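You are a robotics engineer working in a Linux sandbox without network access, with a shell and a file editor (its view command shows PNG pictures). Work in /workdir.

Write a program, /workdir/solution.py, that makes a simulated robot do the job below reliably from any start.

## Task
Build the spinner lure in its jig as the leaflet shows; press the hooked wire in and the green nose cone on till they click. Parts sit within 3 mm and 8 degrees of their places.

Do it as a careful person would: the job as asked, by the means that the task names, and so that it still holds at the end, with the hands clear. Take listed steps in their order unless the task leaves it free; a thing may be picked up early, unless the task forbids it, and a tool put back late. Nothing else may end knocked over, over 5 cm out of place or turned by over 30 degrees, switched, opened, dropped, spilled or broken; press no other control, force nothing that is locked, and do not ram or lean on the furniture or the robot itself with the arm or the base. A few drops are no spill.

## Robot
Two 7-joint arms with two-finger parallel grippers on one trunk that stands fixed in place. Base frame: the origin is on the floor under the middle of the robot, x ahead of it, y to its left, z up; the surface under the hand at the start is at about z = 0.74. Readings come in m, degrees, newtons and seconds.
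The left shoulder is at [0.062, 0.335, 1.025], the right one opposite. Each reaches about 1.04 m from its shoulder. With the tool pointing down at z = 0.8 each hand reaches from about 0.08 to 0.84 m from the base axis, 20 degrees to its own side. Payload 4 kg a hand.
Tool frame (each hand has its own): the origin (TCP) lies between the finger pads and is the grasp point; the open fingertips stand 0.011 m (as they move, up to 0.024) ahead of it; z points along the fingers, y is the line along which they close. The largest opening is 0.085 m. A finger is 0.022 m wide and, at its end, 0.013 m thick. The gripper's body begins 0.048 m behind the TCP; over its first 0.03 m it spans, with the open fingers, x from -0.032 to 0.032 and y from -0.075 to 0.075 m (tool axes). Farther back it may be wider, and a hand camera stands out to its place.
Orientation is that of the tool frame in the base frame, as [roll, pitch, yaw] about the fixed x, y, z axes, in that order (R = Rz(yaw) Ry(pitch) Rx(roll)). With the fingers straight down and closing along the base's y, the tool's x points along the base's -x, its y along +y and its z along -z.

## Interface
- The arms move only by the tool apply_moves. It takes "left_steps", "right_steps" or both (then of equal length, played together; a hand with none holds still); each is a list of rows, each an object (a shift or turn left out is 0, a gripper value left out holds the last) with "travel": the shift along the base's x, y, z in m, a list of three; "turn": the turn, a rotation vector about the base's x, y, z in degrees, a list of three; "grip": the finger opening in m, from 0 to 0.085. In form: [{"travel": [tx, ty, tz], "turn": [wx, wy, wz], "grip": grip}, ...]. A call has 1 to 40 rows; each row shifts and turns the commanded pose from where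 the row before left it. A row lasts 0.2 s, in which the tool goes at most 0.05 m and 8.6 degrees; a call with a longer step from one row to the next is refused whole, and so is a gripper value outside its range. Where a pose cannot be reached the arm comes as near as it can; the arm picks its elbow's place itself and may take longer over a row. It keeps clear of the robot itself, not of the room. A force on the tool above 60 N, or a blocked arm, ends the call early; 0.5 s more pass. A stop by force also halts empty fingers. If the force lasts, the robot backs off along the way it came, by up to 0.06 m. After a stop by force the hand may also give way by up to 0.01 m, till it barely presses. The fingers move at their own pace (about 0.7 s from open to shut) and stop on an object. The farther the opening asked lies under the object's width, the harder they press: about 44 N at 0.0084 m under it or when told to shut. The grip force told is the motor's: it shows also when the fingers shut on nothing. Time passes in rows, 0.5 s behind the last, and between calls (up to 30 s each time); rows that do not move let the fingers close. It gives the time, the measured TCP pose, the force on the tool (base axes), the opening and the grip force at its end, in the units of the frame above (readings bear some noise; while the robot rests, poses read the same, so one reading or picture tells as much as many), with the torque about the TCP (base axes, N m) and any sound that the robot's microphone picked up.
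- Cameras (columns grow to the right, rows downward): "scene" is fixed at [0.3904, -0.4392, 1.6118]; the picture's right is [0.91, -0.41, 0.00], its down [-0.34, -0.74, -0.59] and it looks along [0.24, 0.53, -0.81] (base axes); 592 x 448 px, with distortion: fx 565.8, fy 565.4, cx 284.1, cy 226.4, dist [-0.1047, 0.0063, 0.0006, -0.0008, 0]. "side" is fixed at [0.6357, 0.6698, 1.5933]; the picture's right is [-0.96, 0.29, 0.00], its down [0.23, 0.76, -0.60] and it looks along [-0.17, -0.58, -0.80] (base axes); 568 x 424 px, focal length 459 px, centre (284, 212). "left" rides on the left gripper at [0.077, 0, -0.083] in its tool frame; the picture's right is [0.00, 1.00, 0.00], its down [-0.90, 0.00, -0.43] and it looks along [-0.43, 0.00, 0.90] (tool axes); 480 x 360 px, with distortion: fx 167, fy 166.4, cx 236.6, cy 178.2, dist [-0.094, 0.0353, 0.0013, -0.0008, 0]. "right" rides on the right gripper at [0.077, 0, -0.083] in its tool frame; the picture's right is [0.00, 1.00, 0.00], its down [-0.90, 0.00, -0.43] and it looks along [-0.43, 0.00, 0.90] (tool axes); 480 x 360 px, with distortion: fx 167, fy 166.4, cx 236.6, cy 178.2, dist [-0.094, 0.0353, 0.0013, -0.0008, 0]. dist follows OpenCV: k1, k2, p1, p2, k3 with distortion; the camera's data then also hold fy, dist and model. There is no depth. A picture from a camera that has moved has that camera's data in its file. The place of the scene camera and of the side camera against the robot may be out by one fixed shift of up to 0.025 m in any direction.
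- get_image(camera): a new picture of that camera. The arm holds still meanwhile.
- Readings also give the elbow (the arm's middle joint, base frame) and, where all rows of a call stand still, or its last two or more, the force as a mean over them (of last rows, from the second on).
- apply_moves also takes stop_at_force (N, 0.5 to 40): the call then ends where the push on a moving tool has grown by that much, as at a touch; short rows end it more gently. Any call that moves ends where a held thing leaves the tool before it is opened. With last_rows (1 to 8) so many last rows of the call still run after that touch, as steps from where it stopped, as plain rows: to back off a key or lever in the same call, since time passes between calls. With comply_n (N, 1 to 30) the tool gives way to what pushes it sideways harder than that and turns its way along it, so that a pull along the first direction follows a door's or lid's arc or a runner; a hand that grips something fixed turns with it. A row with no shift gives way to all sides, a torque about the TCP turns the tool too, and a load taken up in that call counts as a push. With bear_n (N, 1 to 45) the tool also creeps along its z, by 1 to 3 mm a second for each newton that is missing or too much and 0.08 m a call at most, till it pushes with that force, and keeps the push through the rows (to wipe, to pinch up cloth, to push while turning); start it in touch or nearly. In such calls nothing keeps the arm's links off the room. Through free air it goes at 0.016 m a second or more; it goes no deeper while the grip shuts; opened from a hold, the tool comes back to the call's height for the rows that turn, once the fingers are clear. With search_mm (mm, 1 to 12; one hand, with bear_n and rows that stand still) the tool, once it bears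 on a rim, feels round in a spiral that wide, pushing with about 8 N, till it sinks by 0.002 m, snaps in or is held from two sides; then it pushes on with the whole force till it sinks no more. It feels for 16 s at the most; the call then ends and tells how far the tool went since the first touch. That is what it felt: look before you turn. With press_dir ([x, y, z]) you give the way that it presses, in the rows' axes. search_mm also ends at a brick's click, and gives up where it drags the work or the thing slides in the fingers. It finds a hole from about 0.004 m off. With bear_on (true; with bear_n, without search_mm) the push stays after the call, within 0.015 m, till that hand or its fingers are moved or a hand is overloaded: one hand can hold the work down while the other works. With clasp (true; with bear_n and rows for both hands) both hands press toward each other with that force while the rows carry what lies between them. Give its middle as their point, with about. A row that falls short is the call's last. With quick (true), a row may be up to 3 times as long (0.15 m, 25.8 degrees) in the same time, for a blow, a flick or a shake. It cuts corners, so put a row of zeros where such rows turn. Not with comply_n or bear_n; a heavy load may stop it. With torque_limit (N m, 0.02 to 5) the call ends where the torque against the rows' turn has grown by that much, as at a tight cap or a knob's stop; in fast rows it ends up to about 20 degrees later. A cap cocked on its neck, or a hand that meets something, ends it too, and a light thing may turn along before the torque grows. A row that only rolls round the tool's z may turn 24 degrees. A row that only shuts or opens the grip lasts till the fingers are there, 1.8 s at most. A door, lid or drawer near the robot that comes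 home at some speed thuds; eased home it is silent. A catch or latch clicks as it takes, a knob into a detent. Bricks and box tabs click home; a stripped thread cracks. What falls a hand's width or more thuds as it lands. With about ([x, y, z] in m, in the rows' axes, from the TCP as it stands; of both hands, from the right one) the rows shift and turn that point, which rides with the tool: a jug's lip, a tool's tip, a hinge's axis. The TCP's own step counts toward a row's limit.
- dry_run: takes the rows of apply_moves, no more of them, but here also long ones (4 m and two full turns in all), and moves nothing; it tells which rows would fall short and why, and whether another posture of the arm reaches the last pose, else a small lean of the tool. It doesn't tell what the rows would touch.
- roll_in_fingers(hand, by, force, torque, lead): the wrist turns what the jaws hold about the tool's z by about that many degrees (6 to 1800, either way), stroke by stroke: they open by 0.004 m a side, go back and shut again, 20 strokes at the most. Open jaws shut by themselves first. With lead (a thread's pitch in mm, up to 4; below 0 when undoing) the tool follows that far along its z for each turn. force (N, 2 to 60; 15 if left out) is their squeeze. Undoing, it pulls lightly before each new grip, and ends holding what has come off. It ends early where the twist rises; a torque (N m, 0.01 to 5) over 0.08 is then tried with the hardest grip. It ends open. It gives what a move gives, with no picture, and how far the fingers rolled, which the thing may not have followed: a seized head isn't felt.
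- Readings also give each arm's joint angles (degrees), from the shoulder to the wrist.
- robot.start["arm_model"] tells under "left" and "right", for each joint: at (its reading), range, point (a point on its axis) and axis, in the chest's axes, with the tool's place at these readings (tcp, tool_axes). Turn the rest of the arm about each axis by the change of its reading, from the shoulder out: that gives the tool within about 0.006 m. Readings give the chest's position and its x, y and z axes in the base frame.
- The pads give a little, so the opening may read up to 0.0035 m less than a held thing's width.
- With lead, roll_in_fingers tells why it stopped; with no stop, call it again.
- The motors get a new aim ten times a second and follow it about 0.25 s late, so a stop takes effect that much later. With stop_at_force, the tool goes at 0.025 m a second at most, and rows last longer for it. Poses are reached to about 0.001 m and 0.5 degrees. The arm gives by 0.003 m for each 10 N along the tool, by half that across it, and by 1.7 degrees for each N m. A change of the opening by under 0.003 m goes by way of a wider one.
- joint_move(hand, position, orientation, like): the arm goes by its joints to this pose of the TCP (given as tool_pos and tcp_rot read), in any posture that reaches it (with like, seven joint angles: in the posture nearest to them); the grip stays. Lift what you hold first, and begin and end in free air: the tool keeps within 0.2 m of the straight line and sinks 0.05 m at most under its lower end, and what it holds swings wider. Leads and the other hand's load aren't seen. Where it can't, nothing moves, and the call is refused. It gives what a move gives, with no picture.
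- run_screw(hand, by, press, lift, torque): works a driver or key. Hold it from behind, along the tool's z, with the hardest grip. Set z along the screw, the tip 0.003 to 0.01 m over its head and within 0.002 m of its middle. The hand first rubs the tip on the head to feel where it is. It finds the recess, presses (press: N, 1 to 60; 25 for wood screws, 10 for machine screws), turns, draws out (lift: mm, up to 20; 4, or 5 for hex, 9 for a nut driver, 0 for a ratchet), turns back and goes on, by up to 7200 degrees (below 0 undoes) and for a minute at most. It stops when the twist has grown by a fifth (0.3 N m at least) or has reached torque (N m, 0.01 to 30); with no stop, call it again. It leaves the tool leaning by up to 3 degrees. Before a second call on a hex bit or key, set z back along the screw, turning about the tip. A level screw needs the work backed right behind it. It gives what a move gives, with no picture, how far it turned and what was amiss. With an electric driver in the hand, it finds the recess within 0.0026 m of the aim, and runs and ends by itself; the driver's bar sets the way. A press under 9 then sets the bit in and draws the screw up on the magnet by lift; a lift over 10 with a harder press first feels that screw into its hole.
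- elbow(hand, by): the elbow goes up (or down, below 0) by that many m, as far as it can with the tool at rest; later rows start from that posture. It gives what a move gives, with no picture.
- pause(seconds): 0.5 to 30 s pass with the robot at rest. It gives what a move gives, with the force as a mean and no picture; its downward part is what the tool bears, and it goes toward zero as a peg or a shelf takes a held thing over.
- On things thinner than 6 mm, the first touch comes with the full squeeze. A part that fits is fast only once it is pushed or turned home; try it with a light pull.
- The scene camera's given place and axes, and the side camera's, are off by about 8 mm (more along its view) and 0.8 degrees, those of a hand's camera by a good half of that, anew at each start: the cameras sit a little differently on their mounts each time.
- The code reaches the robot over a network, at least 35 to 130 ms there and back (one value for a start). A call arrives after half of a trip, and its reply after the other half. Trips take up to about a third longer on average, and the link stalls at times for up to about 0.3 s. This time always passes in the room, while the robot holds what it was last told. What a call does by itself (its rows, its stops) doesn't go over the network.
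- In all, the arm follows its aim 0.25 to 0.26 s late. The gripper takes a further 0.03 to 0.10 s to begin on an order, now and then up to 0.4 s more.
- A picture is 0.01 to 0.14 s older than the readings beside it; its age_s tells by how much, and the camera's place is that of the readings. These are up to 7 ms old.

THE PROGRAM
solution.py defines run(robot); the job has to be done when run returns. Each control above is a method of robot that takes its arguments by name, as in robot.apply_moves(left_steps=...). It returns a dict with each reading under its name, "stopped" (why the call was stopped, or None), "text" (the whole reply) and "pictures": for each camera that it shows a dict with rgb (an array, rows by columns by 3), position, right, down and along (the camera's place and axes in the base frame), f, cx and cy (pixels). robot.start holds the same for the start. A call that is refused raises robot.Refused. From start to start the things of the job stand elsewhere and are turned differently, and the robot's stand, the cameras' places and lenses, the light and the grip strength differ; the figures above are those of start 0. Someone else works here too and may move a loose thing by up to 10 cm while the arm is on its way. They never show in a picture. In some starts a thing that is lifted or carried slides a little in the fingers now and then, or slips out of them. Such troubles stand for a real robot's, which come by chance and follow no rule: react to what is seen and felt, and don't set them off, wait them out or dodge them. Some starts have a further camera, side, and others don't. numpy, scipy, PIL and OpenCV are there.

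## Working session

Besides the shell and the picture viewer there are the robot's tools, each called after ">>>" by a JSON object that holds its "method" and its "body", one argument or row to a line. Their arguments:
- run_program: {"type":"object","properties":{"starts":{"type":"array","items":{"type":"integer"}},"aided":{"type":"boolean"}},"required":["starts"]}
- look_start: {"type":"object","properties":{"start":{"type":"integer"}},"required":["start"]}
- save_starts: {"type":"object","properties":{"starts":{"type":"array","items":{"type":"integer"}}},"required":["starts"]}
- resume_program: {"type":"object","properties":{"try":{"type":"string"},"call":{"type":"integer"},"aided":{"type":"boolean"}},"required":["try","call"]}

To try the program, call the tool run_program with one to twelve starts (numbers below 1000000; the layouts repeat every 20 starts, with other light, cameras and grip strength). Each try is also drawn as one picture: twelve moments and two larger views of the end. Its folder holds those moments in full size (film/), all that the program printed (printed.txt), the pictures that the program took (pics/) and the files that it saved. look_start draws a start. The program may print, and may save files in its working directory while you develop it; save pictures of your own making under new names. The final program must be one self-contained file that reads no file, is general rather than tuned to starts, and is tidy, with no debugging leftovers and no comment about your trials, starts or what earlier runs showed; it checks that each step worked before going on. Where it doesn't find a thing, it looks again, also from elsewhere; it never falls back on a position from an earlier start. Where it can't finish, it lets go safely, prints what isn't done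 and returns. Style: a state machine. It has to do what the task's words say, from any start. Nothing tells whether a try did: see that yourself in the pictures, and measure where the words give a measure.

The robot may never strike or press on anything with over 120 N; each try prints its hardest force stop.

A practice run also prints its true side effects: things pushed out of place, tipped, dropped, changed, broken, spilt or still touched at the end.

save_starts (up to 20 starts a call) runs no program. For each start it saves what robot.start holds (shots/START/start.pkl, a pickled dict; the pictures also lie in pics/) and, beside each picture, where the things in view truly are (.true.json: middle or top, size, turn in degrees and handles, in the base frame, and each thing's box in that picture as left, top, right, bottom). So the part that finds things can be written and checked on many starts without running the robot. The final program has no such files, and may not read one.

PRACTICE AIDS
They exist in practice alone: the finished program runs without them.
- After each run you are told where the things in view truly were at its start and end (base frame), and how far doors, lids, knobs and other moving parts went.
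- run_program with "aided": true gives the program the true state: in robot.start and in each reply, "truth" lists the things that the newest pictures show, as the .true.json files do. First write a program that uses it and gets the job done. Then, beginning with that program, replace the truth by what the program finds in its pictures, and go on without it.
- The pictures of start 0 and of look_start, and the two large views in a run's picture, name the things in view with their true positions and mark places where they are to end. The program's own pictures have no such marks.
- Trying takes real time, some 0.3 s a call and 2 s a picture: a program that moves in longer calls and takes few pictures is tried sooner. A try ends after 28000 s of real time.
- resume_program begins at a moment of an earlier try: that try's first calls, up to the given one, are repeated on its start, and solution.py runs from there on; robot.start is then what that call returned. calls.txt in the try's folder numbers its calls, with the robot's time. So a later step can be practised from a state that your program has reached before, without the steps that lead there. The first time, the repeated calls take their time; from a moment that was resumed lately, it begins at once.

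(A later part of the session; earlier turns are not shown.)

```bash
cd /workdir/dev; ls -la; wc -l [a-w]_*.py; cat build.sh; cat sub.py; cat xjob.py
```

```text
total 280
drwxr-xr-x  2 agent agent  4096 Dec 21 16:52 .
drwxr-xr-x 17 agent agent  4096 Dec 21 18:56 ..
-rw-r--r--  1 agent agent  3778 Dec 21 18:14 a_base.py
-rw-r--r--  1 agent agent 23605 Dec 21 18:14 b_motion.py
-rw-r--r--  1 agent agent    92 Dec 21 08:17 build.sh
-rw-r--r--  1 agent agent  9329 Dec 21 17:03 c_view.py
-rw-r--r--  1 agent agent 13822 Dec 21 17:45 d_fixed.py
-rw-r--r--  1 agent agent  1624 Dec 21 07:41 e1.py
-rw-r--r--  1 agent agent  1501 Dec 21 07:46 e2.py
-rw-r--r--  1 agent agent  1099 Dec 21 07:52 e3.py
-rw-r--r--  1 agent agent  1133 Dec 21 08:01 e4.py
-rw-r--r--  1 agent agent  4278 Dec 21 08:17 e5.py
-rw-r--r--  1 agent agent  3255 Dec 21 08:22 e6.py
-rw-r--r--  1 agent agent   967 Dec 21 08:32 e7.py
-rw-r--r--  1 agent agent   944 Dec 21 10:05 e8.py
-rw-r--r--  1 agent agent  1357 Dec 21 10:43 e9.py
-rw-r--r--  1 agent agent 11162 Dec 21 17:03 e_wire.py
-rw-r--r--  1 agent agent  7585 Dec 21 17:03 f_parts.py
-rw-r--r--  1 agent agent  5548 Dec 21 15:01 g_propeller.py
-rw-r--r--  1 agent agent   400 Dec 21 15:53 judge.py
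-rw-r--r--  1 agent agent  4970 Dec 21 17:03 k_grasp.py
-rw-r--r--  1 agent agent 14863 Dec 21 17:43 l_things.py
-rw-r--r--  1 agent agent 32378 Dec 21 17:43 m_job.py
-rw-r--r--  1 agent agent   922 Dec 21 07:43 mont.py
-rw-r--r--  1 agent agent   338 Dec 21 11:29 odd.sh
-rw-r--r--  1 agent agent  5127 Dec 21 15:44 off.py
-rw-r--r--  1 agent agent   275 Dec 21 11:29 sub.py
-rw-r--r--  1 agent agent   961 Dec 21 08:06 t1.py.txt
-rw-r--r--  1 agent agent  2785 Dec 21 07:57 t_cal.py.txt
-rw-r--r--  1 agent agent   445 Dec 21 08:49 t_prop.txt
-rw-r--r--  1 agent agent   527 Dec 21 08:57 t_round.txt
-rw-r--r--  1 agent agent   650 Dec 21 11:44 t_time.txt
-rw-r--r--  1 agent agent   512 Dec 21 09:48 t_w.txt
-rw-r--r--  1 agent agent  1218 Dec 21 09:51 t_w2.txt
-rw-r--r--  1 agent agent   429 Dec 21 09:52 t_w3.txt
-rw-r--r--  1 agent agent  6871 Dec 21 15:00 xdev.py
-rw-r--r--  1 agent agent   897 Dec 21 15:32 xinj.py
-rw-r--r--  1 agent agent   951 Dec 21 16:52 xinj2.py
-rw-r--r--  1 agent agent  7473 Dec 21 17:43 xjob.py
-rw-r--r--  1 agent agent  3932 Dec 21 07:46 xlib.py
-rw-r--r--  1 agent agent   366 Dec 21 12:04 xtest.py
   133 a_base.py
   479 b_motion.py
   194 c_view.py
   272 d_fixed.py
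   213 e_wire.py
   142 f_parts.py
   105 g_propeller.py
   105 k_grasp.py
   278 l_things.py
   686 m_job.py
  2607 total
cd /workdir/dev; cat [a-w]_*.py "$@" > ../solution.py; python3 -m py_compile ../solution.py
def sub(f,a,b,all=False):
    s=open(f).read(); assert s.count(a)==1 or (all and s.count(a)),(f,a,s.count(a)); open(f,'w').write(s.replace(a,b))
def between(f,a,b,new):
    s=open(f).read(); i=s.index(a); j=s.index(b,i+1) if b else len(s); open(f,'w').write(s[:i]+new+s[j:])
TRUTHNAME={WIRE:'hooked wire',**dict(zip(PARTS,NAMES))}
THINGS=[WIRE,*PARTS]
def terr(spy,thing,P):
    T=spy.truth; n=TRUTHNAME[thing]
    if P is None: return 'None'
    if n not in T: return str(np.round(P.p*1000))+' tilt %.0f'%angle(P.z,UP)
    if thing is WIRE: return wire_error(P,T[n])
    if n=='lure propeller': return prop_error(P,T)
    e=part_error(P,T,n)
    if n=='nose cone': e+=' yaw %.0f'%((heading_of(P.x)-T[n]['yaw']+90)%180-90)
    return e
def pk(o):
    if isinstance(o,Pose): return ('Pose',o.p,o.R)
    if any(o is t for t in THINGS): return ('Thing',[o is t for t in THINGS].index(True))
    if isinstance(o,dict): return ('dict',[(pk(k),pk(v)) for k,v in o.items()])
    if isinstance(o,(list,tuple)): return ('list',[pk(v) for v in o])
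    if isinstance(o,set): return ('set',[pk(v) for v in o])
    if isinstance(o,Ground): return ('Ground',{k:v for k,v in o.__dict__.items() if k not in('jig','board')})
    return ('raw',o)
def unpk(o):
    k=o[0]
    if k=='Pose': return Pose(o[1],o[2])
    if k=='Thing': return THINGS[o[1]]
    if k=='dict': return {unpk(a):unpk(b) for a,b in o[1]}
    if k=='list': return [unpk(v) for v in o[1]]
    if k=='set': return {unpk(v) for v in o[1]}
    if k=='Ground': g=Ground.__new__(Ground); g.__dict__.update(o[1]); return g
    return o[1]
SKIP=('find_workplace','room','arms','left','right','views')
def snapshot(b,name,spy):
    S={'state':name,'b':pk({k:v for k,v in b.__dict__.items() if k not in SKIP}),'room':pk([b.room.boxes,b.room.screens]),
       'arms':[pk({k:getattr(a,k) for k in('thing','held','width','lens','aim','dropped','sounds')}) for a in b.arms],'truth':spy.truth,
       'read':{a:v for a,v in spy.last.items() if a not in('pictures','arm_model','text','truth')},'n':spy.n}
    pickle.dump(S,open('s%04d.pkl'%spy.calls,'wb'))
STATES=['find_workplace','calibrate_hands','locate','search','pick','set_aside','hand_over','insert','thread','slide_down','press_cone','tamp','check_wire','straighten','check','next_thing','recover','give_up','finish','check_blades','check_eye']
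def instrument(spy):
    T=spy.truth
    def wrap(cls,name,after=None,before=None):
        if not hasattr(cls,name): return
        f=getattr(cls,name)
        def g(self,*a,**k):
            if before: before(self,*a,**k)
            r=f(self,*a,**k)
            if after: after(self,r,*a,**k)
            return r
        g.__name__=name; setattr(cls,name,g)
    def wrapstate(name):
        if not hasattr(Builder,name): return
        f=getattr(Builder,name)
        def g(self):
            spy.tag=name+':'+(self.thing.name if self.todo else ''); snapshot(self,name,spy)
            log('%s c%d p%d t%.0f cpu%.0f'%(spy.tag,spy.calls,spy.n,spy.last['time'],_time.process_time()))
            try: return f(self)
            except Trouble as e: log('  !!',e); raise
            except Exception:
                import traceback; log('  !! Error',traceback.format_exc()); raise
        g.__name__=name; setattr(Builder,name,g)
    for s in STATES: wrapstate(s)
    def fw(b,r):
        if 'lure jig' in T: log('  board',flat_error(b.board,truth_board(T)),'jig',flat_error(b.jig,truth_jig(T)),'leaflets',[np.round(p.p,2) for p,_ in b.room.screens.values()])
    wrap(Builder,'find_workplace',fw)
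    def ch(b,r):
        if 'lure jig' in T: log('  board',flat_error(b.board,truth_board(T)),'holder',np.round(truth_board(T).into(b.room.boxes['holder'][0].p),3),[len(v) for v in b.views.values()])
    wrap(Builder,'calibrate_hands',ch)
    wrap(Builder,'note_places',lambda b,r,views,things:log('  places(%d)'%len(views),' | '.join(t.name[:4]+' '+terr(spy,t,b.places.get(t)) for t in things)))
    wrap(Builder,'locate',lambda b,r:log('  at',terr(spy,b.thing,b.places.get(b.thing)),r.__name__))
    def tk(b,a,g):
        P=b.places[b.thing]; log('  grasp',a.side[0],'cost %.1f open %.0f/%.0f head %.0f tilt %.0f'%(g.cost,g.opening*1000,g.width*1000,heading_of(g.pose.x),angle(g.pose.z,-UP)),np.round(g.pose.into(P.p)*1000,1))
    wrap(Builder,'take',None,tk)
    wrap(Builder,'refit_load',lambda b,r,arm,views,*x:log('  load(%d)'%len(views),terr(spy,arm.thing,r),'moved',np.round((arm.held.p-spy.held.p)*1000,1),np.round(turn_between(spy.held.R,arm.held.R)),'gap %.1f'%(arm.gap*1000)),lambda b,arm,views,*x:setattr(spy,'held',arm.held))
    wrap(Builder,'refit_jig',lambda b,r,views:'lure jig' in T and log('  jig(%d)'%len(views),flat_error(b.jig,truth_jig(T))))
    wrap(Builder,'refit_wire',lambda b,r,views,bare:log('  shaft',len(views),terr(spy,WIRE,b.wire)))
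    def ln(a,r,pose,step=.03,**k):
        if r or spy.last.get('heard'): log('   ',a.side[0],'stop' if r else '',spy.last.get('heard') or '','short %.1f'%(1000*norm(pose.p-a.pose.p)),'F',a.force,'load',None if a.thing is None else np.round(a.load.p*1000,1),(spy.last['stopped'] or '')[8:90] if 'force on the tool changed' not in (spy.last['stopped'] or '') else '')
    wrap(Arm,'line',ln)
    wrap(Arm,'look_at',lambda a,r,*x,**k:r or log('    no view',a.side,np.round(np.atleast_2d(x[0])[0],3),np.round(list(x[2])[:3])))
    wrap(Arm,'feel_down',lambda a,r:log('    felt',np.round(a.load.p*1000,1),a.force,a.robot.felt))
    wrap(Builder,'lay_down',lambda b,r,arm:log('  laid',terr(spy,spy.laid,b.places[spy.laid]),'lean %.0f'%angle(b.places[spy.laid].z,UP)),lambda b,arm:setattr(spy,'laid',arm.thing))
    wrap(Arm,'grip',lambda a,r,o:o==0 and log('  gap %.1f'%(a.gap*1000),a.force))
    for c in (Wire,Part,Propeller): wrap(c,'fit_held',lambda t,r,*x:r is None and log('    unseen',t.name))
    wrap(Builder,'press',lambda b,r,arm,most:log('  pressed',r,np.round(arm.load.p*1000,1),spy.last[arm.side+'_grasp_force']))
    wrap(Builder,'seated',lambda b,r,part,views:log('  seated',terr(spy,part,r),r and part.keyed and 'skew %.1f true %s'%(b.skew(r),T.get(TRUTHNAME[part],{}).get('yaw')),r and np.round((b.wire@seat_of(part)).into(r.p)*1000,1)))
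    wrap(Builder,'skew',lambda b,r,P:spy.tag.startswith('press_cone') and log('  skew %.1f true'%r,T.get('nose cone',{}).get('yaw'),T.get('lure jig',{}).get('yaw')))
    wrap(Builder,'check_eye',lambda b,r:log('  eye ->',r.__name__))
    def nt(b):
        n=TRUTHNAME[b.thing]
        if n in T: log('  TRUE',T[n]['centre'],T[n]['yaw'],T[n]['tilt'],'jig',T['lure jig']['centre'][:2],T['lure jig']['yaw'])
    wrap(Builder,'next_thing',None,nt)
    if INJECT: INJECT(spy,wrap)
INJECT=None
RESUME=None
def run(robot):
    import traceback
    if RESUME:
        d='/workdir/runs/%s/'%RESUME[0]; S=pickle.load(open(d+'s%04d.pkl'%RESUME[1],'rb')); s=pickle.load(open(d+'start.pkl','rb'))
        r=robot.pause(seconds=.5); st=dict(s); st.update(r); st['truth']=list(S['truth'].values()); robot.start=st
    pickle.dump({k:v for k,v in robot.start.items() if k!='truth'},open('start.pkl','wb'))
    spy=Spy(robot); instrument(spy); b=Builder(spy)
    if RESUME:
        spy.calls=RESUME[1]+1; b.__dict__.update(unpk(S['b'])); b.room.boxes,b.room.screens=unpk(S['room'])
        for a,A in zip(b.arms,S['arms']):
            a.__dict__.update(unpk(A)); g=a.gap; a.gap=WIDEST; a.open_view=View(s['pictures'][a.side],a); a.gap=g
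        if b.ground: b.ground.board,b.ground.jig,b.ground.doubts=b.board,b.jig,b.doubts
        b.find_workplace=getattr(b,RESUME[2] if len(RESUME)>2 else S['state'])
    try: b.run()
    except Exception: log(traceback.format_exc()); raise
    log('END t%.0f calls %d pics %d'%(spy.last['time'],spy.calls,spy.n),{k:(v[0],round(v[1])) for k,v in spy.wall.items()})
```

```bash
cd /workdir/dev; cat a_base.py b_motion.py
```

```text
"""Builds the spinner lure in its jig: hooked wire, skirt, body, red bead, propeller, yellow bead, nose cone.

Everything is found with the two hand cameras. The left hand picks each thing up. It hands the wire to the
right hand, which presses it into the jig, and it threads the parts on while the right camera watches.
Builder, at the end of the file, is the state machine; what comes before it is geometry, motion planning,
the fitting of shapes to pictures, and grasps. Lengths are in metres and angles in degrees.
"""
import contextlib
import copy
import itertools

import cv2
import numpy as np
from scipy import ndimage
from scipy.optimize import least_squares
from scipy.spatial.transform import Rotation

MM = 0.001
EX, EY, UP = np.eye(3)


class Trouble(Exception):
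    """A step did not work; the state machine decides how to go on."""


class NoWay(Trouble):
    """An arm has no free way to a pose, and stands in free air."""


# ------------------------------------------------------------------ geometry

def unit(v):
    v = np.asarray(v, float)
    return v / np.maximum(np.linalg.norm(v, axis=-1, keepdims=True), 1e-12)


def norm(v):
    return np.linalg.norm(v, axis=-1)


def turn(axis, degrees):
    return Rotation.from_rotvec(unit(axis) * np.radians(degrees)).as_matrix()


def rotvec(v):
    return cv2.Rodrigues(np.asarray(v, float))[0]


def turn_between(start, end):
    """The rotation vector, in degrees, that takes one orientation to another."""
    return Rotation.from_matrix(end @ start.T).as_rotvec(degrees=True)


def angle(a, b):
    return np.degrees(np.arccos(np.clip(np.sum(unit(a) * unit(b), -1), -1, 1)))


def swing(a, b):
    """The smallest rotation that takes direction a to direction b."""
    axis = np.cross(a, b)
    return turn(axis if norm(axis) > 1e-9 else across(a), angle(a, b))


def across(v):
    """Some direction at right angles to v."""
    return unit(np.cross(v, EX if abs(unit(v)[0]) < 0.8 else EY))


def level(heading):
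    """The level direction at a heading, counted from x toward y."""
    return np.array([np.cos(np.radians(heading)), np.sin(np.radians(heading)), 0.0])


def bearing(heading, slant):
    """The direction that leans from straight up toward a heading."""
    return level(heading) * np.sin(np.radians(slant)) + UP * np.cos(np.radians(slant))


def heading_of(v):
    return np.degrees(np.arctan2(v[1], v[0]))


def frame(z, x):
    """Axes with this z, and with x as near as may be to the one given."""
    z = unit(z)
    y = unit(np.cross(z, x))
    return np.column_stack([np.cross(y, z), y, z])


def leaning(heading, tilt):
    """Tool axes with the fingers leaning toward a heading and the camera on that side."""
    return turn(UP, heading) @ turn(EY, -tilt) @ np.diag([1.0, -1.0, -1.0])


class Pose:
    """A place p and axes R. out() takes points out of its frame, and into() into it."""

    def __init__(self, p, R=None):
        self.p = np.array(p, float)
        self.R = np.eye(3) if R is None else np.array(R, float)

    def __matmul__(self, other):
        return Pose(self.out(other.p), self.R @ other.R)

    def inv(self):
        return Pose(-self.p @ self.R, self.R.T)

    def out(self, points):
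        return np.asarray(points) @ self.R.T + self.p

    def into(self, points):
        return (np.asarray(points) - self.p) @ self.R

    def moved(self, shift):
        return Pose(self.p + shift, self.R)

    def nudged(self, step):
        """Shifted and turned about its own origin, both along the outer axes."""
        return Pose(self.p + step[:3], rotvec(step[3:6]) @ self.R)

    @property
    def x(self):
        return self.R[:, 0]

    @property
    def y(self):
        return self.R[:, 1]

    @property
    def z(self):
        return self.R[:, 2]


# ---------------------------------------------------------------- kinematics

WIDEST, ALL_ROUND = 0.085, range(-180, 180, 20)
LENS, LENS_DIP = Pose([0.077, 0, -0.083], frame([-0.43, 0, 0.903], EY)), 25.5
HAND_BALLS = np.array(
    [[0, y, -0.05, 0.027] for y in (-0.05, 0.05)]
    + [[0, y, -0.072, 0.036] for y in (-0.02, 0.02)]
    + [[0, 0, z, 0.047] for z in (-0.11, -0.15, -0.19, -0.23, -0.27)]
    + [[0.079, 0, -0.092, 0.024], [0.055, 0, -0.115, 0.018], [-0.058, 0, -0.10, 0.025]]
    + [[0.058, y, -0.165, 0.028] for y in (-0.028, 0.028)])


def tip_reach(gap):
    """How far the fingertips stand ahead of the TCP at an opening."""
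    return np.interp(gap, [0, 0.02, 0.04, 0.06, 0.085], [0.024, 0.0235, 0.022, 0.0185, 0.011])


def hand_balls(gap):
    """Balls (x, y, z, radius) in the tool frame that cover the hand, the first four its fingers' ends."""
    fingers = [[0, side * (gap / 2 + out), tip_reach(gap) - back, radius]
               for back, out, radius in ((0.009, 0.005, 0.012), (0.027, 0.006, 0.013), (0.052, 0.012, 0.018))
               for side in (-1, 1)]
    return np.vstack([fingers, HAND_BALLS])


def finger_boxes(gap):
    """The middles of both fingers' ends in the tool frame, and their half size."""
    return (np.array([[0, side * (gap / 2 + 0.0065), tip_reach(gap) - 0.02] for side in (-1, 1)]),
            np.array([0.011, 0.0065, 0.02]))


def spin(axis, angles):
    """Rotations by many angles (radians) about one axis."""
    k = np.cross(np.eye(3), axis)
    angles = np.asarray(angles)[..., None, None]
    return np.eye(3) + np.sin(angles) * k + (1 - np.cos(angles)) * (k @ k)


def zyz(R, sign):
    """The angles (radians) about z, y and z that make up rotations, the middle one with this sign."""
    return (np.arctan2(sign * R[..., 1, 2], sign * R[..., 0, 2]),
            sign * np.arccos(np.clip(R[..., 2, 2], -1, 1)),
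            np.arctan2(sign * R[..., 2, 1], -sign * R[..., 2, 0]))


class Kinematics:
    """One arm: where its links are at given joint angles, and which angles reach a pose."""

    def __init__(self, model, chest):
        self.at = np.array(model["at"])
        self.low, self.high = np.array(model["range"]).T
        self.points = chest.out(model["point"])
        self.axes = unit(np.array(model["axis"]) @ chest.R.T)
        x, _, z = np.array(model["tool_axes"])
        self.tool = chest @ Pose(model["tcp"], frame(z, x))
        points, axes, tcp, R = (a[0] for a in self.forward(np.zeros(7)))
        self.signs = np.sign([a[2] if i % 2 == 0 else a[1] for i, a in enumerate(axes)])
        self.shoulder = np.array([*points[0, :2], points[1, 2]])
        self.upper, self.fore, self.hand = np.diff([*points[[1, 3, 5], 2], tcp[2]])
        self.upright = R

    def forward(self, q):
        q = np.atleast_2d(q)
        R, p = np.tile(np.eye(3), (len(q), 1, 1)), np.zeros((len(q), 3))
        points, axes = [], []
        for point, axis, change in zip(self.points, self.axes, np.radians(q - self.at).T):
            points.append(R @ point + p)
            axes.append(R @ axis)
            R = R @ spin(axis, change)
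            p = points[-1] - R @ point
        return np.stack(points, 1), np.stack(axes, 1), R @ self.tool.p + p, R @ self.tool.R

    def pose(self, q):
        _, _, p, R = self.forward(q)
        return Pose(p[0], R[0])

    def balls(self, q, carried):
        """Balls that cover the arm and what it carries, for each row of joint angles."""
        points, _, p, R = self.forward(q)
        links = [points[:, a] + t * (points[:, a + 2] - points[:, a])
                 for a in (1, 3) for t in (0.2, 0.4, 0.6, 0.8, 1.0)]
        centres = np.concatenate([p[:, None] + carried[:, :3] @ R.transpose(0, 2, 1), np.stack(links, 1)], 1)
        return centres, np.r_[carried[:, 3], np.full(len(links), 0.06)]

    def postures(self, pose):
        """Joint angles that about reach a pose, with a cost for each, the easiest first."""
        reach = pose.p - self.hand * pose.z - self.shoulder
        length = norm(reach)
        bend = (length ** 2 - self.upper ** 2 - self.fore ** 2) / (2 * self.upper * self.fore)
        if not -0.75 < bend < 0.92:
            return np.zeros((0, 7)), np.zeros(0)
        bend = np.arccos(bend)
        swivel = np.arange(-80.0, 81.0, 8.0)
        along = (self.upper ** 2 - self.fore ** 2 + length ** 2) / (2 * length)
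        raised = spin(unit(reach), np.radians(swivel)) @ frame(reach, UP)[:, 0]
        elbow = along * unit(reach) + np.sqrt(self.upper ** 2 - along ** 2) * raised
        hinge = unit(np.cross(elbow, reach))
        upper = np.stack([np.cross(hinge, unit(elbow)), hinge, unit(elbow)], -1)
        wrist = (upper @ spin(EY, bend)).transpose(0, 2, 1) @ pose.R @ self.upright.T
        q = np.vstack([np.stack([*zyz(upper, 1), np.full(len(swivel), bend), *zyz(wrist, sign)], -1)
                       for sign in (1, -1)])
        q = np.degrees(q) * self.signs
        margin = np.minimum(q - self.low, self.high - q)
        outward = -20 * np.sign(self.shoulder[1])
        cost = (np.sum(np.clip(1 - margin / 35, 0, None) ** 2, 1) * 3
                + 3 * np.clip(1 - np.abs(q[:, 5]) / 35, 0, None) ** 2
                + 2 * np.clip(1 - np.abs(q[:, 1]) / 20, 0, None) ** 2
                + ((np.tile(swivel, 2) - outward) / 60) ** 2)
        order = [i for i in np.argsort(cost) if margin[i].min() > 7]
        return q[order], cost[order]

    def refined(self, q, pose):
        """The joint angles near q that reach the pose exactly, or None."""
        q = np.array(q, float)
        for _ in range(12):
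            points, axes, p, R = (a[0] for a in self.forward(q))
            error = np.r_[pose.p - p, 0.3 * np.radians(turn_between(R, pose.R))]
            if norm(error) < 0.3 * MM:
                return q if np.all((q > self.low + 3) & (q < self.high - 3)) else None
            J = np.vstack([np.cross(axes, p - points).T, 0.3 * axes.T])
            q += np.degrees(J.T @ np.linalg.solve(J @ J.T + 1e-4 * np.eye(6), error))
        return None


# ------------------------------------------------------------------ obstacles

def box_distance(local, half):
    over = np.abs(local) - half
    return norm(np.maximum(over, 0)) + np.minimum(over.max(-1), 0)


def behind_box(eye, points, pose, half):
    """Which points a box hides from an eye."""
    start, way = pose.into(eye), (points - eye) @ pose.R + 1e-9
    ends = (-half - start) / way, (half - start) / way
    return np.maximum(np.minimum(*ends).max(-1), 0) < np.minimum(np.maximum(*ends).min(-1), 1)


def balls_at(pose, balls):
    return np.column_stack([pose.out(balls[:, :3]), balls[:, 3]])


class Room:
    """What the arms have to keep clear of: the table, and boxes that stand on it."""

    def __init__(self, table_z):
        self.table_z = table_z
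        self.boxes, self.screens = {}, {}

    def put(self, name, pose, size):
        self.boxes[name] = (pose, np.asarray(size) / 2)

    def distances(self, points, skip=()):
        """How far points are from the table and from each box."""
        return [points[..., 2] - self.table_z] + [box_distance(pose.into(points), half)
                                                  for name, (pose, half) in self.boxes.items() if name not in skip]

    def distance(self, points, skip=()):
        return np.min(self.distances(points, skip), 0)

    def near(self, point, within):
        """The room with no more than its solid things near a point."""
        room = copy.copy(self)
        room.boxes = {name: (pose, half) for name, (pose, half) in self.boxes.items()
                      if name != "parts" and box_distance(pose.into(point), half) < within}
        return room

    def hides(self, eye, point):
        """Whether a point lies behind the jig or the board's wooden block."""
        return any(behind_box(eye, point, pose, half) and box_distance(pose.into(point), half) > 0
                   for name, (pose, half) in self.boxes.items() if name in ("plate", "block", "holder"))

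    def put_screens(self, poses, size):
        """Replace the boxes that also block the cameras' view."""
        solids = {name: box for name, box in self.boxes.items() if name not in self.screens}
        self.screens = {f"screen {number}": (pose, size / 2) for number, pose in enumerate(poses)}
        self.boxes = solids | self.screens


# --------------------------------------------------------------------- motion

class Arm:
    """One arm with its gripper: planned moves, straight moves and the latest readings."""

    def __init__(self, robot, side, room):
        start = robot.start
        self.robot, self.side, self.room, self.other = robot, side, room, None
        chest = Pose(start["chest position"], np.array(start["chest axes"]).T)
        self.kin = Kinematics(start["arm_model"][side], chest)
        self.thing, self.held, self.width, self.dropped = None, None, 0, False
        self.lens, self.open_view, self.sounds = LENS, None, ""
        self.note_readings(start)
        self.aim = self.pose

    def note_readings(self, reply):
        side, stop = self.side, str(reply.get("stopped"))
        self.dropped |= f"({side} hand)" in stop and "left the tool" in stop
        self.pose = Pose(reply[side + "_tool_pos"],
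                         Rotation.from_euler("xyz", reply[side + "_tcp_rot"], degrees=True).as_matrix())
        self.q = np.array(reply[side + "_joint angles"])
        self.gap = reply[side + "_finger_gap"]
        self.force = np.array(reply[side + "_wrist_force"])

    def read(self, reply):
        self.sounds += str(reply.get("heard") or "")
        self.note_readings(reply)
        self.other.note_readings(reply)
        return reply

    def imagined(self, q, gap):
        """This arm, with empty fingers, at other joint angles."""
        arm = copy.copy(self)
        arm.q, arm.gap, arm.thing = q, gap, None
        return arm

    def hold(self, pose):
        """Note that the held thing is now at this pose."""
        self.held = self.pose.inv() @ pose

    @property
    def load(self):
        """Where the held thing is."""
        return self.pose @ self.held

    def tool_for(self, pose):
        """The tool's pose that puts the held thing at a pose."""
        return pose @ self.held.inv()

    def balls(self, q, gap=None):
        carried = [] if self.thing is None else [balls_at(self.held, self.thing.balls[::3])]
        return self.kin.balls(q, np.vstack([hand_balls(self.gap if gap is None else gap), *carried]))

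    def shape(self):
        """Balls that cover this arm where it now is, and boxes for its fingers' ends."""
        centres, radii = self.kin.balls(self.q, hand_balls(self.gap)[4:])
        middles, half = finger_boxes(self.gap)
        return (np.column_stack([centres[0] + self.pose.p - self.kin.pose(self.q).p, radii]),
                [(self.pose @ Pose(middle), half + 1.2 * MM) for middle in middles])

    def clearances(self, q, gap=None, reaching=False):
        """The room left to each obstacle at each row of joint angles; reaching, the hand may go among the parts."""
        centres, radii = self.balls(q, gap)
        others, other_radii = self.other.balls(self.other.q)
        to_arm = (norm(centres[:, :, None] - others[0]) - other_radii).min(-1) - 0.01
        posts = ([-0.02, 0], 2.0, 0.06), (self.kin.shoulder[:2], 1.0, 0.06), (self.other.kin.shoulder[:2], 1.13, 0.085)
        to_post = np.min([norm(centres[..., :2] - foot) - radius + (centres[..., 2] > top)
                          for foot, top, radius in posts], 0)
        to_room = self.room.distances(centres, ("parts",) if reaching else ())
        return (np.stack([to_arm, to_post, *to_room], 1) - radii)[..., 4 * reaching:].min(-1)

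    def clearance(self, q, gap=None, reaching=False):
        return self.clearances(q, gap, reaching).min()

    def posture(self, pose, margin=0.008, near=None, gap=None):
        """The easiest free posture for a pose, and its cost; (None, inf) where there is none."""
        options, costs = self.kin.postures(pose)
        if near is not None and len(options):
            costs = costs + norm(options - near) / 120
        for i in np.argsort(costs)[:12]:
            q = self.kin.refined(options[i], pose)
            if q is not None and self.clearance(q, gap) > margin:
                return q, costs[i]
        return None, np.inf

    def is_free(self, way, goal, margin, widest=np.inf):
        """Whether a piece of the way to a goal keeps a margin to all things, and within a width of the straight line.

        Near the way's ends the margin is no more than the room that there is.
        """
        legs = [np.linspace(a, b, 3 + int(np.abs(b - a).max() / 2)) for a, b in zip(way, way[1:])]
        q = np.vstack([self.q, goal, *legs])
        tcp = self.kin.forward(q)[2]
        if norm((tcp[:, None] - np.linspace(tcp[0], tcp[1], 20))[..., :2]).min(1).max() > widest:
            return False
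        free, needed = self.clearances(q), margin
        for end in (0, 1):
            far = norm(tcp - tcp[end])[:, None]
            needed = np.minimum(needed, free[end] + 0.1 * far + np.clip(-free[end], 0, 0.5 * far) - 0.003)
        return bool(np.all(free > needed))

    def detours(self, goal):
        """Lists of joint angles to pass through on the way to a goal, the plainest first."""
        start, end = self.kin.pose(self.q).p, self.kin.pose(goal).p

        def via(share, rise, back):
            q, place = self.q + share * (goal - self.q), start + share * (end - start)
            axes, inward = self.kin.pose(q).R, unit((self.kin.shoulder - place) * [1, 1, 0]) * (self.thing is None)
            return self.kin.refined(q, Pose(place + rise * (UP + 0.4 * inward) - back * axes[:, 2], axes))

        yield []
        for room in (0, 0.04, 0.08, 0.14, 0.22):
            for shares in ([0.5], [0], [1], [0, 1], [0.25, 0.5, 0.75], [0, 0.25, 0.5, 0.75, 1]):
                for back in (0, room):
                    stops = [via(share, room - back, back) for share in shares]
                    if all(q is not None for q in stops):
                        yield stops

    def explore(self, goal, margin):
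        """Grow trees of free joint moves from here and from the goal. Gives the way by which they meet, or None."""
        random, trees = np.random.default_rng(0), ([[self.q]], [[goal]])
        for step in range(1500):
            tree, other = trees[step % 2], trees[1 - step % 2]
            way = tree[random.integers(len(tree))]
            q = np.clip(way[-1] + random.normal(0, random.choice([4, 10, 25]), 7), self.kin.low + 8, self.kin.high - 8)
            if self.clearance(q) > 0 and self.is_free([way[-1], q], goal, margin):
                tree.append([*way, q])
                rest = min(other, key=lambda rest: norm(rest[-1] - q))
                if self.is_free([q, rest[-1]], goal, margin):
                    return [*way, q, *rest[::-1]][::-1 if step % 2 else 1]
        return None

    def route(self, goal, margin):
        """Joint angles to pass through on a free way to the goal. A load is not swung wide if that can be helped."""
        for widest in (np.inf,) if self.thing is None else (0.05, np.inf):
            for stops in self.detours(goal):
                if self.is_free([self.q, *stops, goal], goal, margin, widest):
                    return [*stops, goal]
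        for margin in (margin, 0.01):
            way, stops = self.explore(goal, margin), []
            while way and len(way) > 1:
                skip = next((i for i in range(len(way) - 1, 1, -1) if self.is_free([way[0], way[i]], goal, margin)), 1)
                way = way[skip:]
                stops.append(way[0])
            if stops:
                return stops
        raise NoWay(f"the {self.side} arm has no free way")

    def go(self, pose, q=None, margin=0.025):
        """Go to a pose by the joints, along a way that is free."""
        if q is None:
            q, _ = self.posture(pose, near=self.q)
        if q is None:
            raise NoWay(f"the {self.side} arm does not reach {np.round(pose.p, 3)}")
        stops = self.route(q, margin)
        for stop in stops:
            self.joint_leg(stop, pose if stop is stops[-1] else self.kin.pose(stop))

    def carry(self, pose, q):
        """Take a small load to a pose, keeping it low over the table for the level part of the way."""
        goal = (pose @ self.held).p
        way = (self.load.p - goal) * [1, 1, 0]
        if norm(way) > 0.15:
            low = pose.moved(0.11 * unit(way) + (self.room.table_z + 0.08 - goal[2]) * UP)
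            low_q = self.kin.refined(q, low)
            if low_q is not None and self.clearance(low_q) > 0.012:
                with contextlib.suppress(NoWay):
                    self.go(low, low_q, 0.012)
        self.go(pose, q)

    def go_cheapest(self, options, margin, suits=lambda q, pose: True):
        """Go to the cheapest of some poses, each given with a cost. Gives that pose, or None if there is no way."""
        ranked, blocked = [], 0
        for cost, pose in options:
            postures, costs = self.kin.postures(pose)
            if len(costs):
                ranked.append((cost + (costs + norm(postures - self.q) / 120).min(), pose))
        for _, pose in sorted(ranked, key=lambda option: option[0])[:150]:
            q, _ = self.posture(pose, margin, self.q)
            if q is not None and suits(q, pose) and blocked < 6:
                try:
                    self.go(pose, q)
                    return pose
                except NoWay:
                    blocked += 1
        return None

    def joint_leg(self, q, pose, depth=0):
        """One joint move, halved where the tool would stray far from a straight line or the robot refuses it."""
        tcp = self.kin.forward(self.q + np.linspace(0, 1, 9)[:, None] * (q - self.q))[2]
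        strays = norm(tcp - np.linspace(tcp[0], tcp[-1], 9)).max() > 0.15
        sinks = tcp[:, 2].min() < min(tcp[0, 2], tcp[-1, 2]) - 0.035
        if depth >= 3 or not (strays or sinks):
            try:
                reply = self.read(self.robot.joint_move(
                    hand=self.side, position=pose.p.tolist(), like=q.tolist(),
                    orientation=Rotation.from_matrix(pose.R).as_euler("xyz", degrees=True).tolist()))
                self.aim = self.pose if reply["stopped"] else pose
                if norm(self.pose.p - pose.p) > 0.01:
                    raise Trouble(f"the {self.side} arm was stopped: {reply['stopped']}")
                return
            except self.robot.Refused as refusal:
                if depth >= 3:
                    raise NoWay(f"the {self.side} arm's move was refused: {refusal}")
        middle = (self.q + q) / 2
        with contextlib.suppress(NoWay):
            self.joint_leg(middle, self.kin.pose(middle), depth + 1)
        self.joint_leg(q, pose, depth + 1)

    def rows(self, rows, **options):
        try:
            return self.read(self.robot.apply_moves(**{self.side + "_steps": rows}, **options))
        except self.robot.Refused as refusal:
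            raise Trouble(f"the {self.side} arm's move was refused: {refusal}")

    def line(self, pose, step=0.03, **options):
        """Go straight to a pose. Tells whether the move was stopped on the way."""
        shift, rotation = pose.p - self.aim.p, turn_between(self.aim.R, pose.R)
        count = int(min(40, max(1, np.ceil(norm(shift) / step), np.ceil(norm(rotation) / 6))))
        reply = self.rows([{"travel": (shift / count).tolist(), "turn": (rotation / count).tolist()}] * count,
                          **options)
        arrived = not reply["stopped"] and norm(self.pose.p - pose.p) < 0.012
        self.aim = pose if arrived else self.pose
        return not arrived

    def shift(self, by, step=0.03, **options):
        return self.line(self.aim.moved(by), step, **options)

    def creep(self, pose, step, forces=(3.5, 5)):
        """Go straight to a pose, pushing with no more than each force in turn. Tells whether the tool got there."""
        return any(not self.line(pose, step, stop_at_force=force) for force in forces)

    def settle(self, pose, within=0.4 * MM, tries=4):
        """Correct the aim till the tool is measured to be at a pose."""
        for _ in range(tries):
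            rotation = turn_between(self.pose.R, pose.R)
            if norm(pose.p - self.pose.p) < within and norm(rotation) < 0.6:
                return
            self.line(self.aim.nudged([*(pose.p - self.pose.p), *np.radians(rotation) * (norm(rotation) > 0.3)]))

    def feel_down(self):
        """Bear down lightly, feel round till the load sinks, follow it down, and take the push off again."""
        self.rows([{}], bear_n=4, search_mm=3, press_dir=[0, 0, -1])
        self.aim = self.pose
        self.shift(0.0003 * max(self.force[2], 0) * UP)

    def grip(self, opening):
        self.rows([{"grip": float(np.clip(opening, 0, WIDEST))}])

    def take(self, thing, pose, narrowest, widest):
        """Shut the fingers on a thing at this pose, whose width in the grip should lie between two bounds."""
        self.grip(0)
        self.thing, self.held = thing, thing.gripped(self.pose.inv() @ pose, self.gap)
        self.width, self.dropped = max(self.gap, narrowest), False
        if not max(narrowest - 0.002, 0.5 * narrowest - 0.0007) < self.gap < widest + 0.002:
            raise Trouble(f"the {self.side} hand has no proper hold of the {thing.name}")

    def has_hold(self):
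        return self.thing is not None and not self.dropped and self.gap > 0.6 * self.width - 0.0008

    def check_hold(self):
        if not self.has_hold():
            raise Trouble(f"the {self.thing.name} has left the {self.side} hand")

    def release(self, opening):
        self.grip(opening)
        self.thing = None

    def rise(self):
        """Go straight up till the hand is well clear of the room."""
        for _ in range(5):
            centres, radii = self.balls(self.q)
            if (self.room.distance(centres) - radii).min() > 0.015 or self.shift(0.03 * UP, stop_at_force=6):
                return

    def look(self):
        view = View(self.robot.get_image(camera=self.side)["pictures"][self.side], self)
        if self.open_view is None:
            self.open_view = view
        return view

    def look_at(self, points, distances, headings, slants, rises=(5, 18, -8)):
        """A list with a picture of some points, empty where the arm can take none.

        The camera looks toward a heading, a slant off straight down, and has the first point
        a rise above the picture's middle. What is listed first is preferred.
        """
        if self.gap < WIDEST - 0.004:
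            self.grip(WIDEST)
        points, hand, options = np.atleast_2d(points), hand_balls(WIDEST), []
        for ranked in itertools.product(*map(enumerate, (distances, headings, slants, rises))):
            ranks, (distance, heading, slant, rise) = zip(*ranked)
            axes = leaning(heading, slant + LENS_DIP - rise)
            eye = points[0] + distance * bearing(heading + 180, slant)
            tool = Pose(eye - axes @ self.lens.p, axes)
            free = (self.room.distance(tool.out(hand[:, :3])) - hand[:, 3]).min()
            if free > 0.01 and self.open_view.from_tool(tool).sees(points, 8).all():
                cost = np.dot(ranks, [1, 0.5 * (headings is not ALL_ROUND), 0.8, 0.2])
                options.append((cost + 4 * self.room.hides(eye, points[0]), tool))
        return [self.look()] if self.go_cheapest(options, 0.01) else []
```

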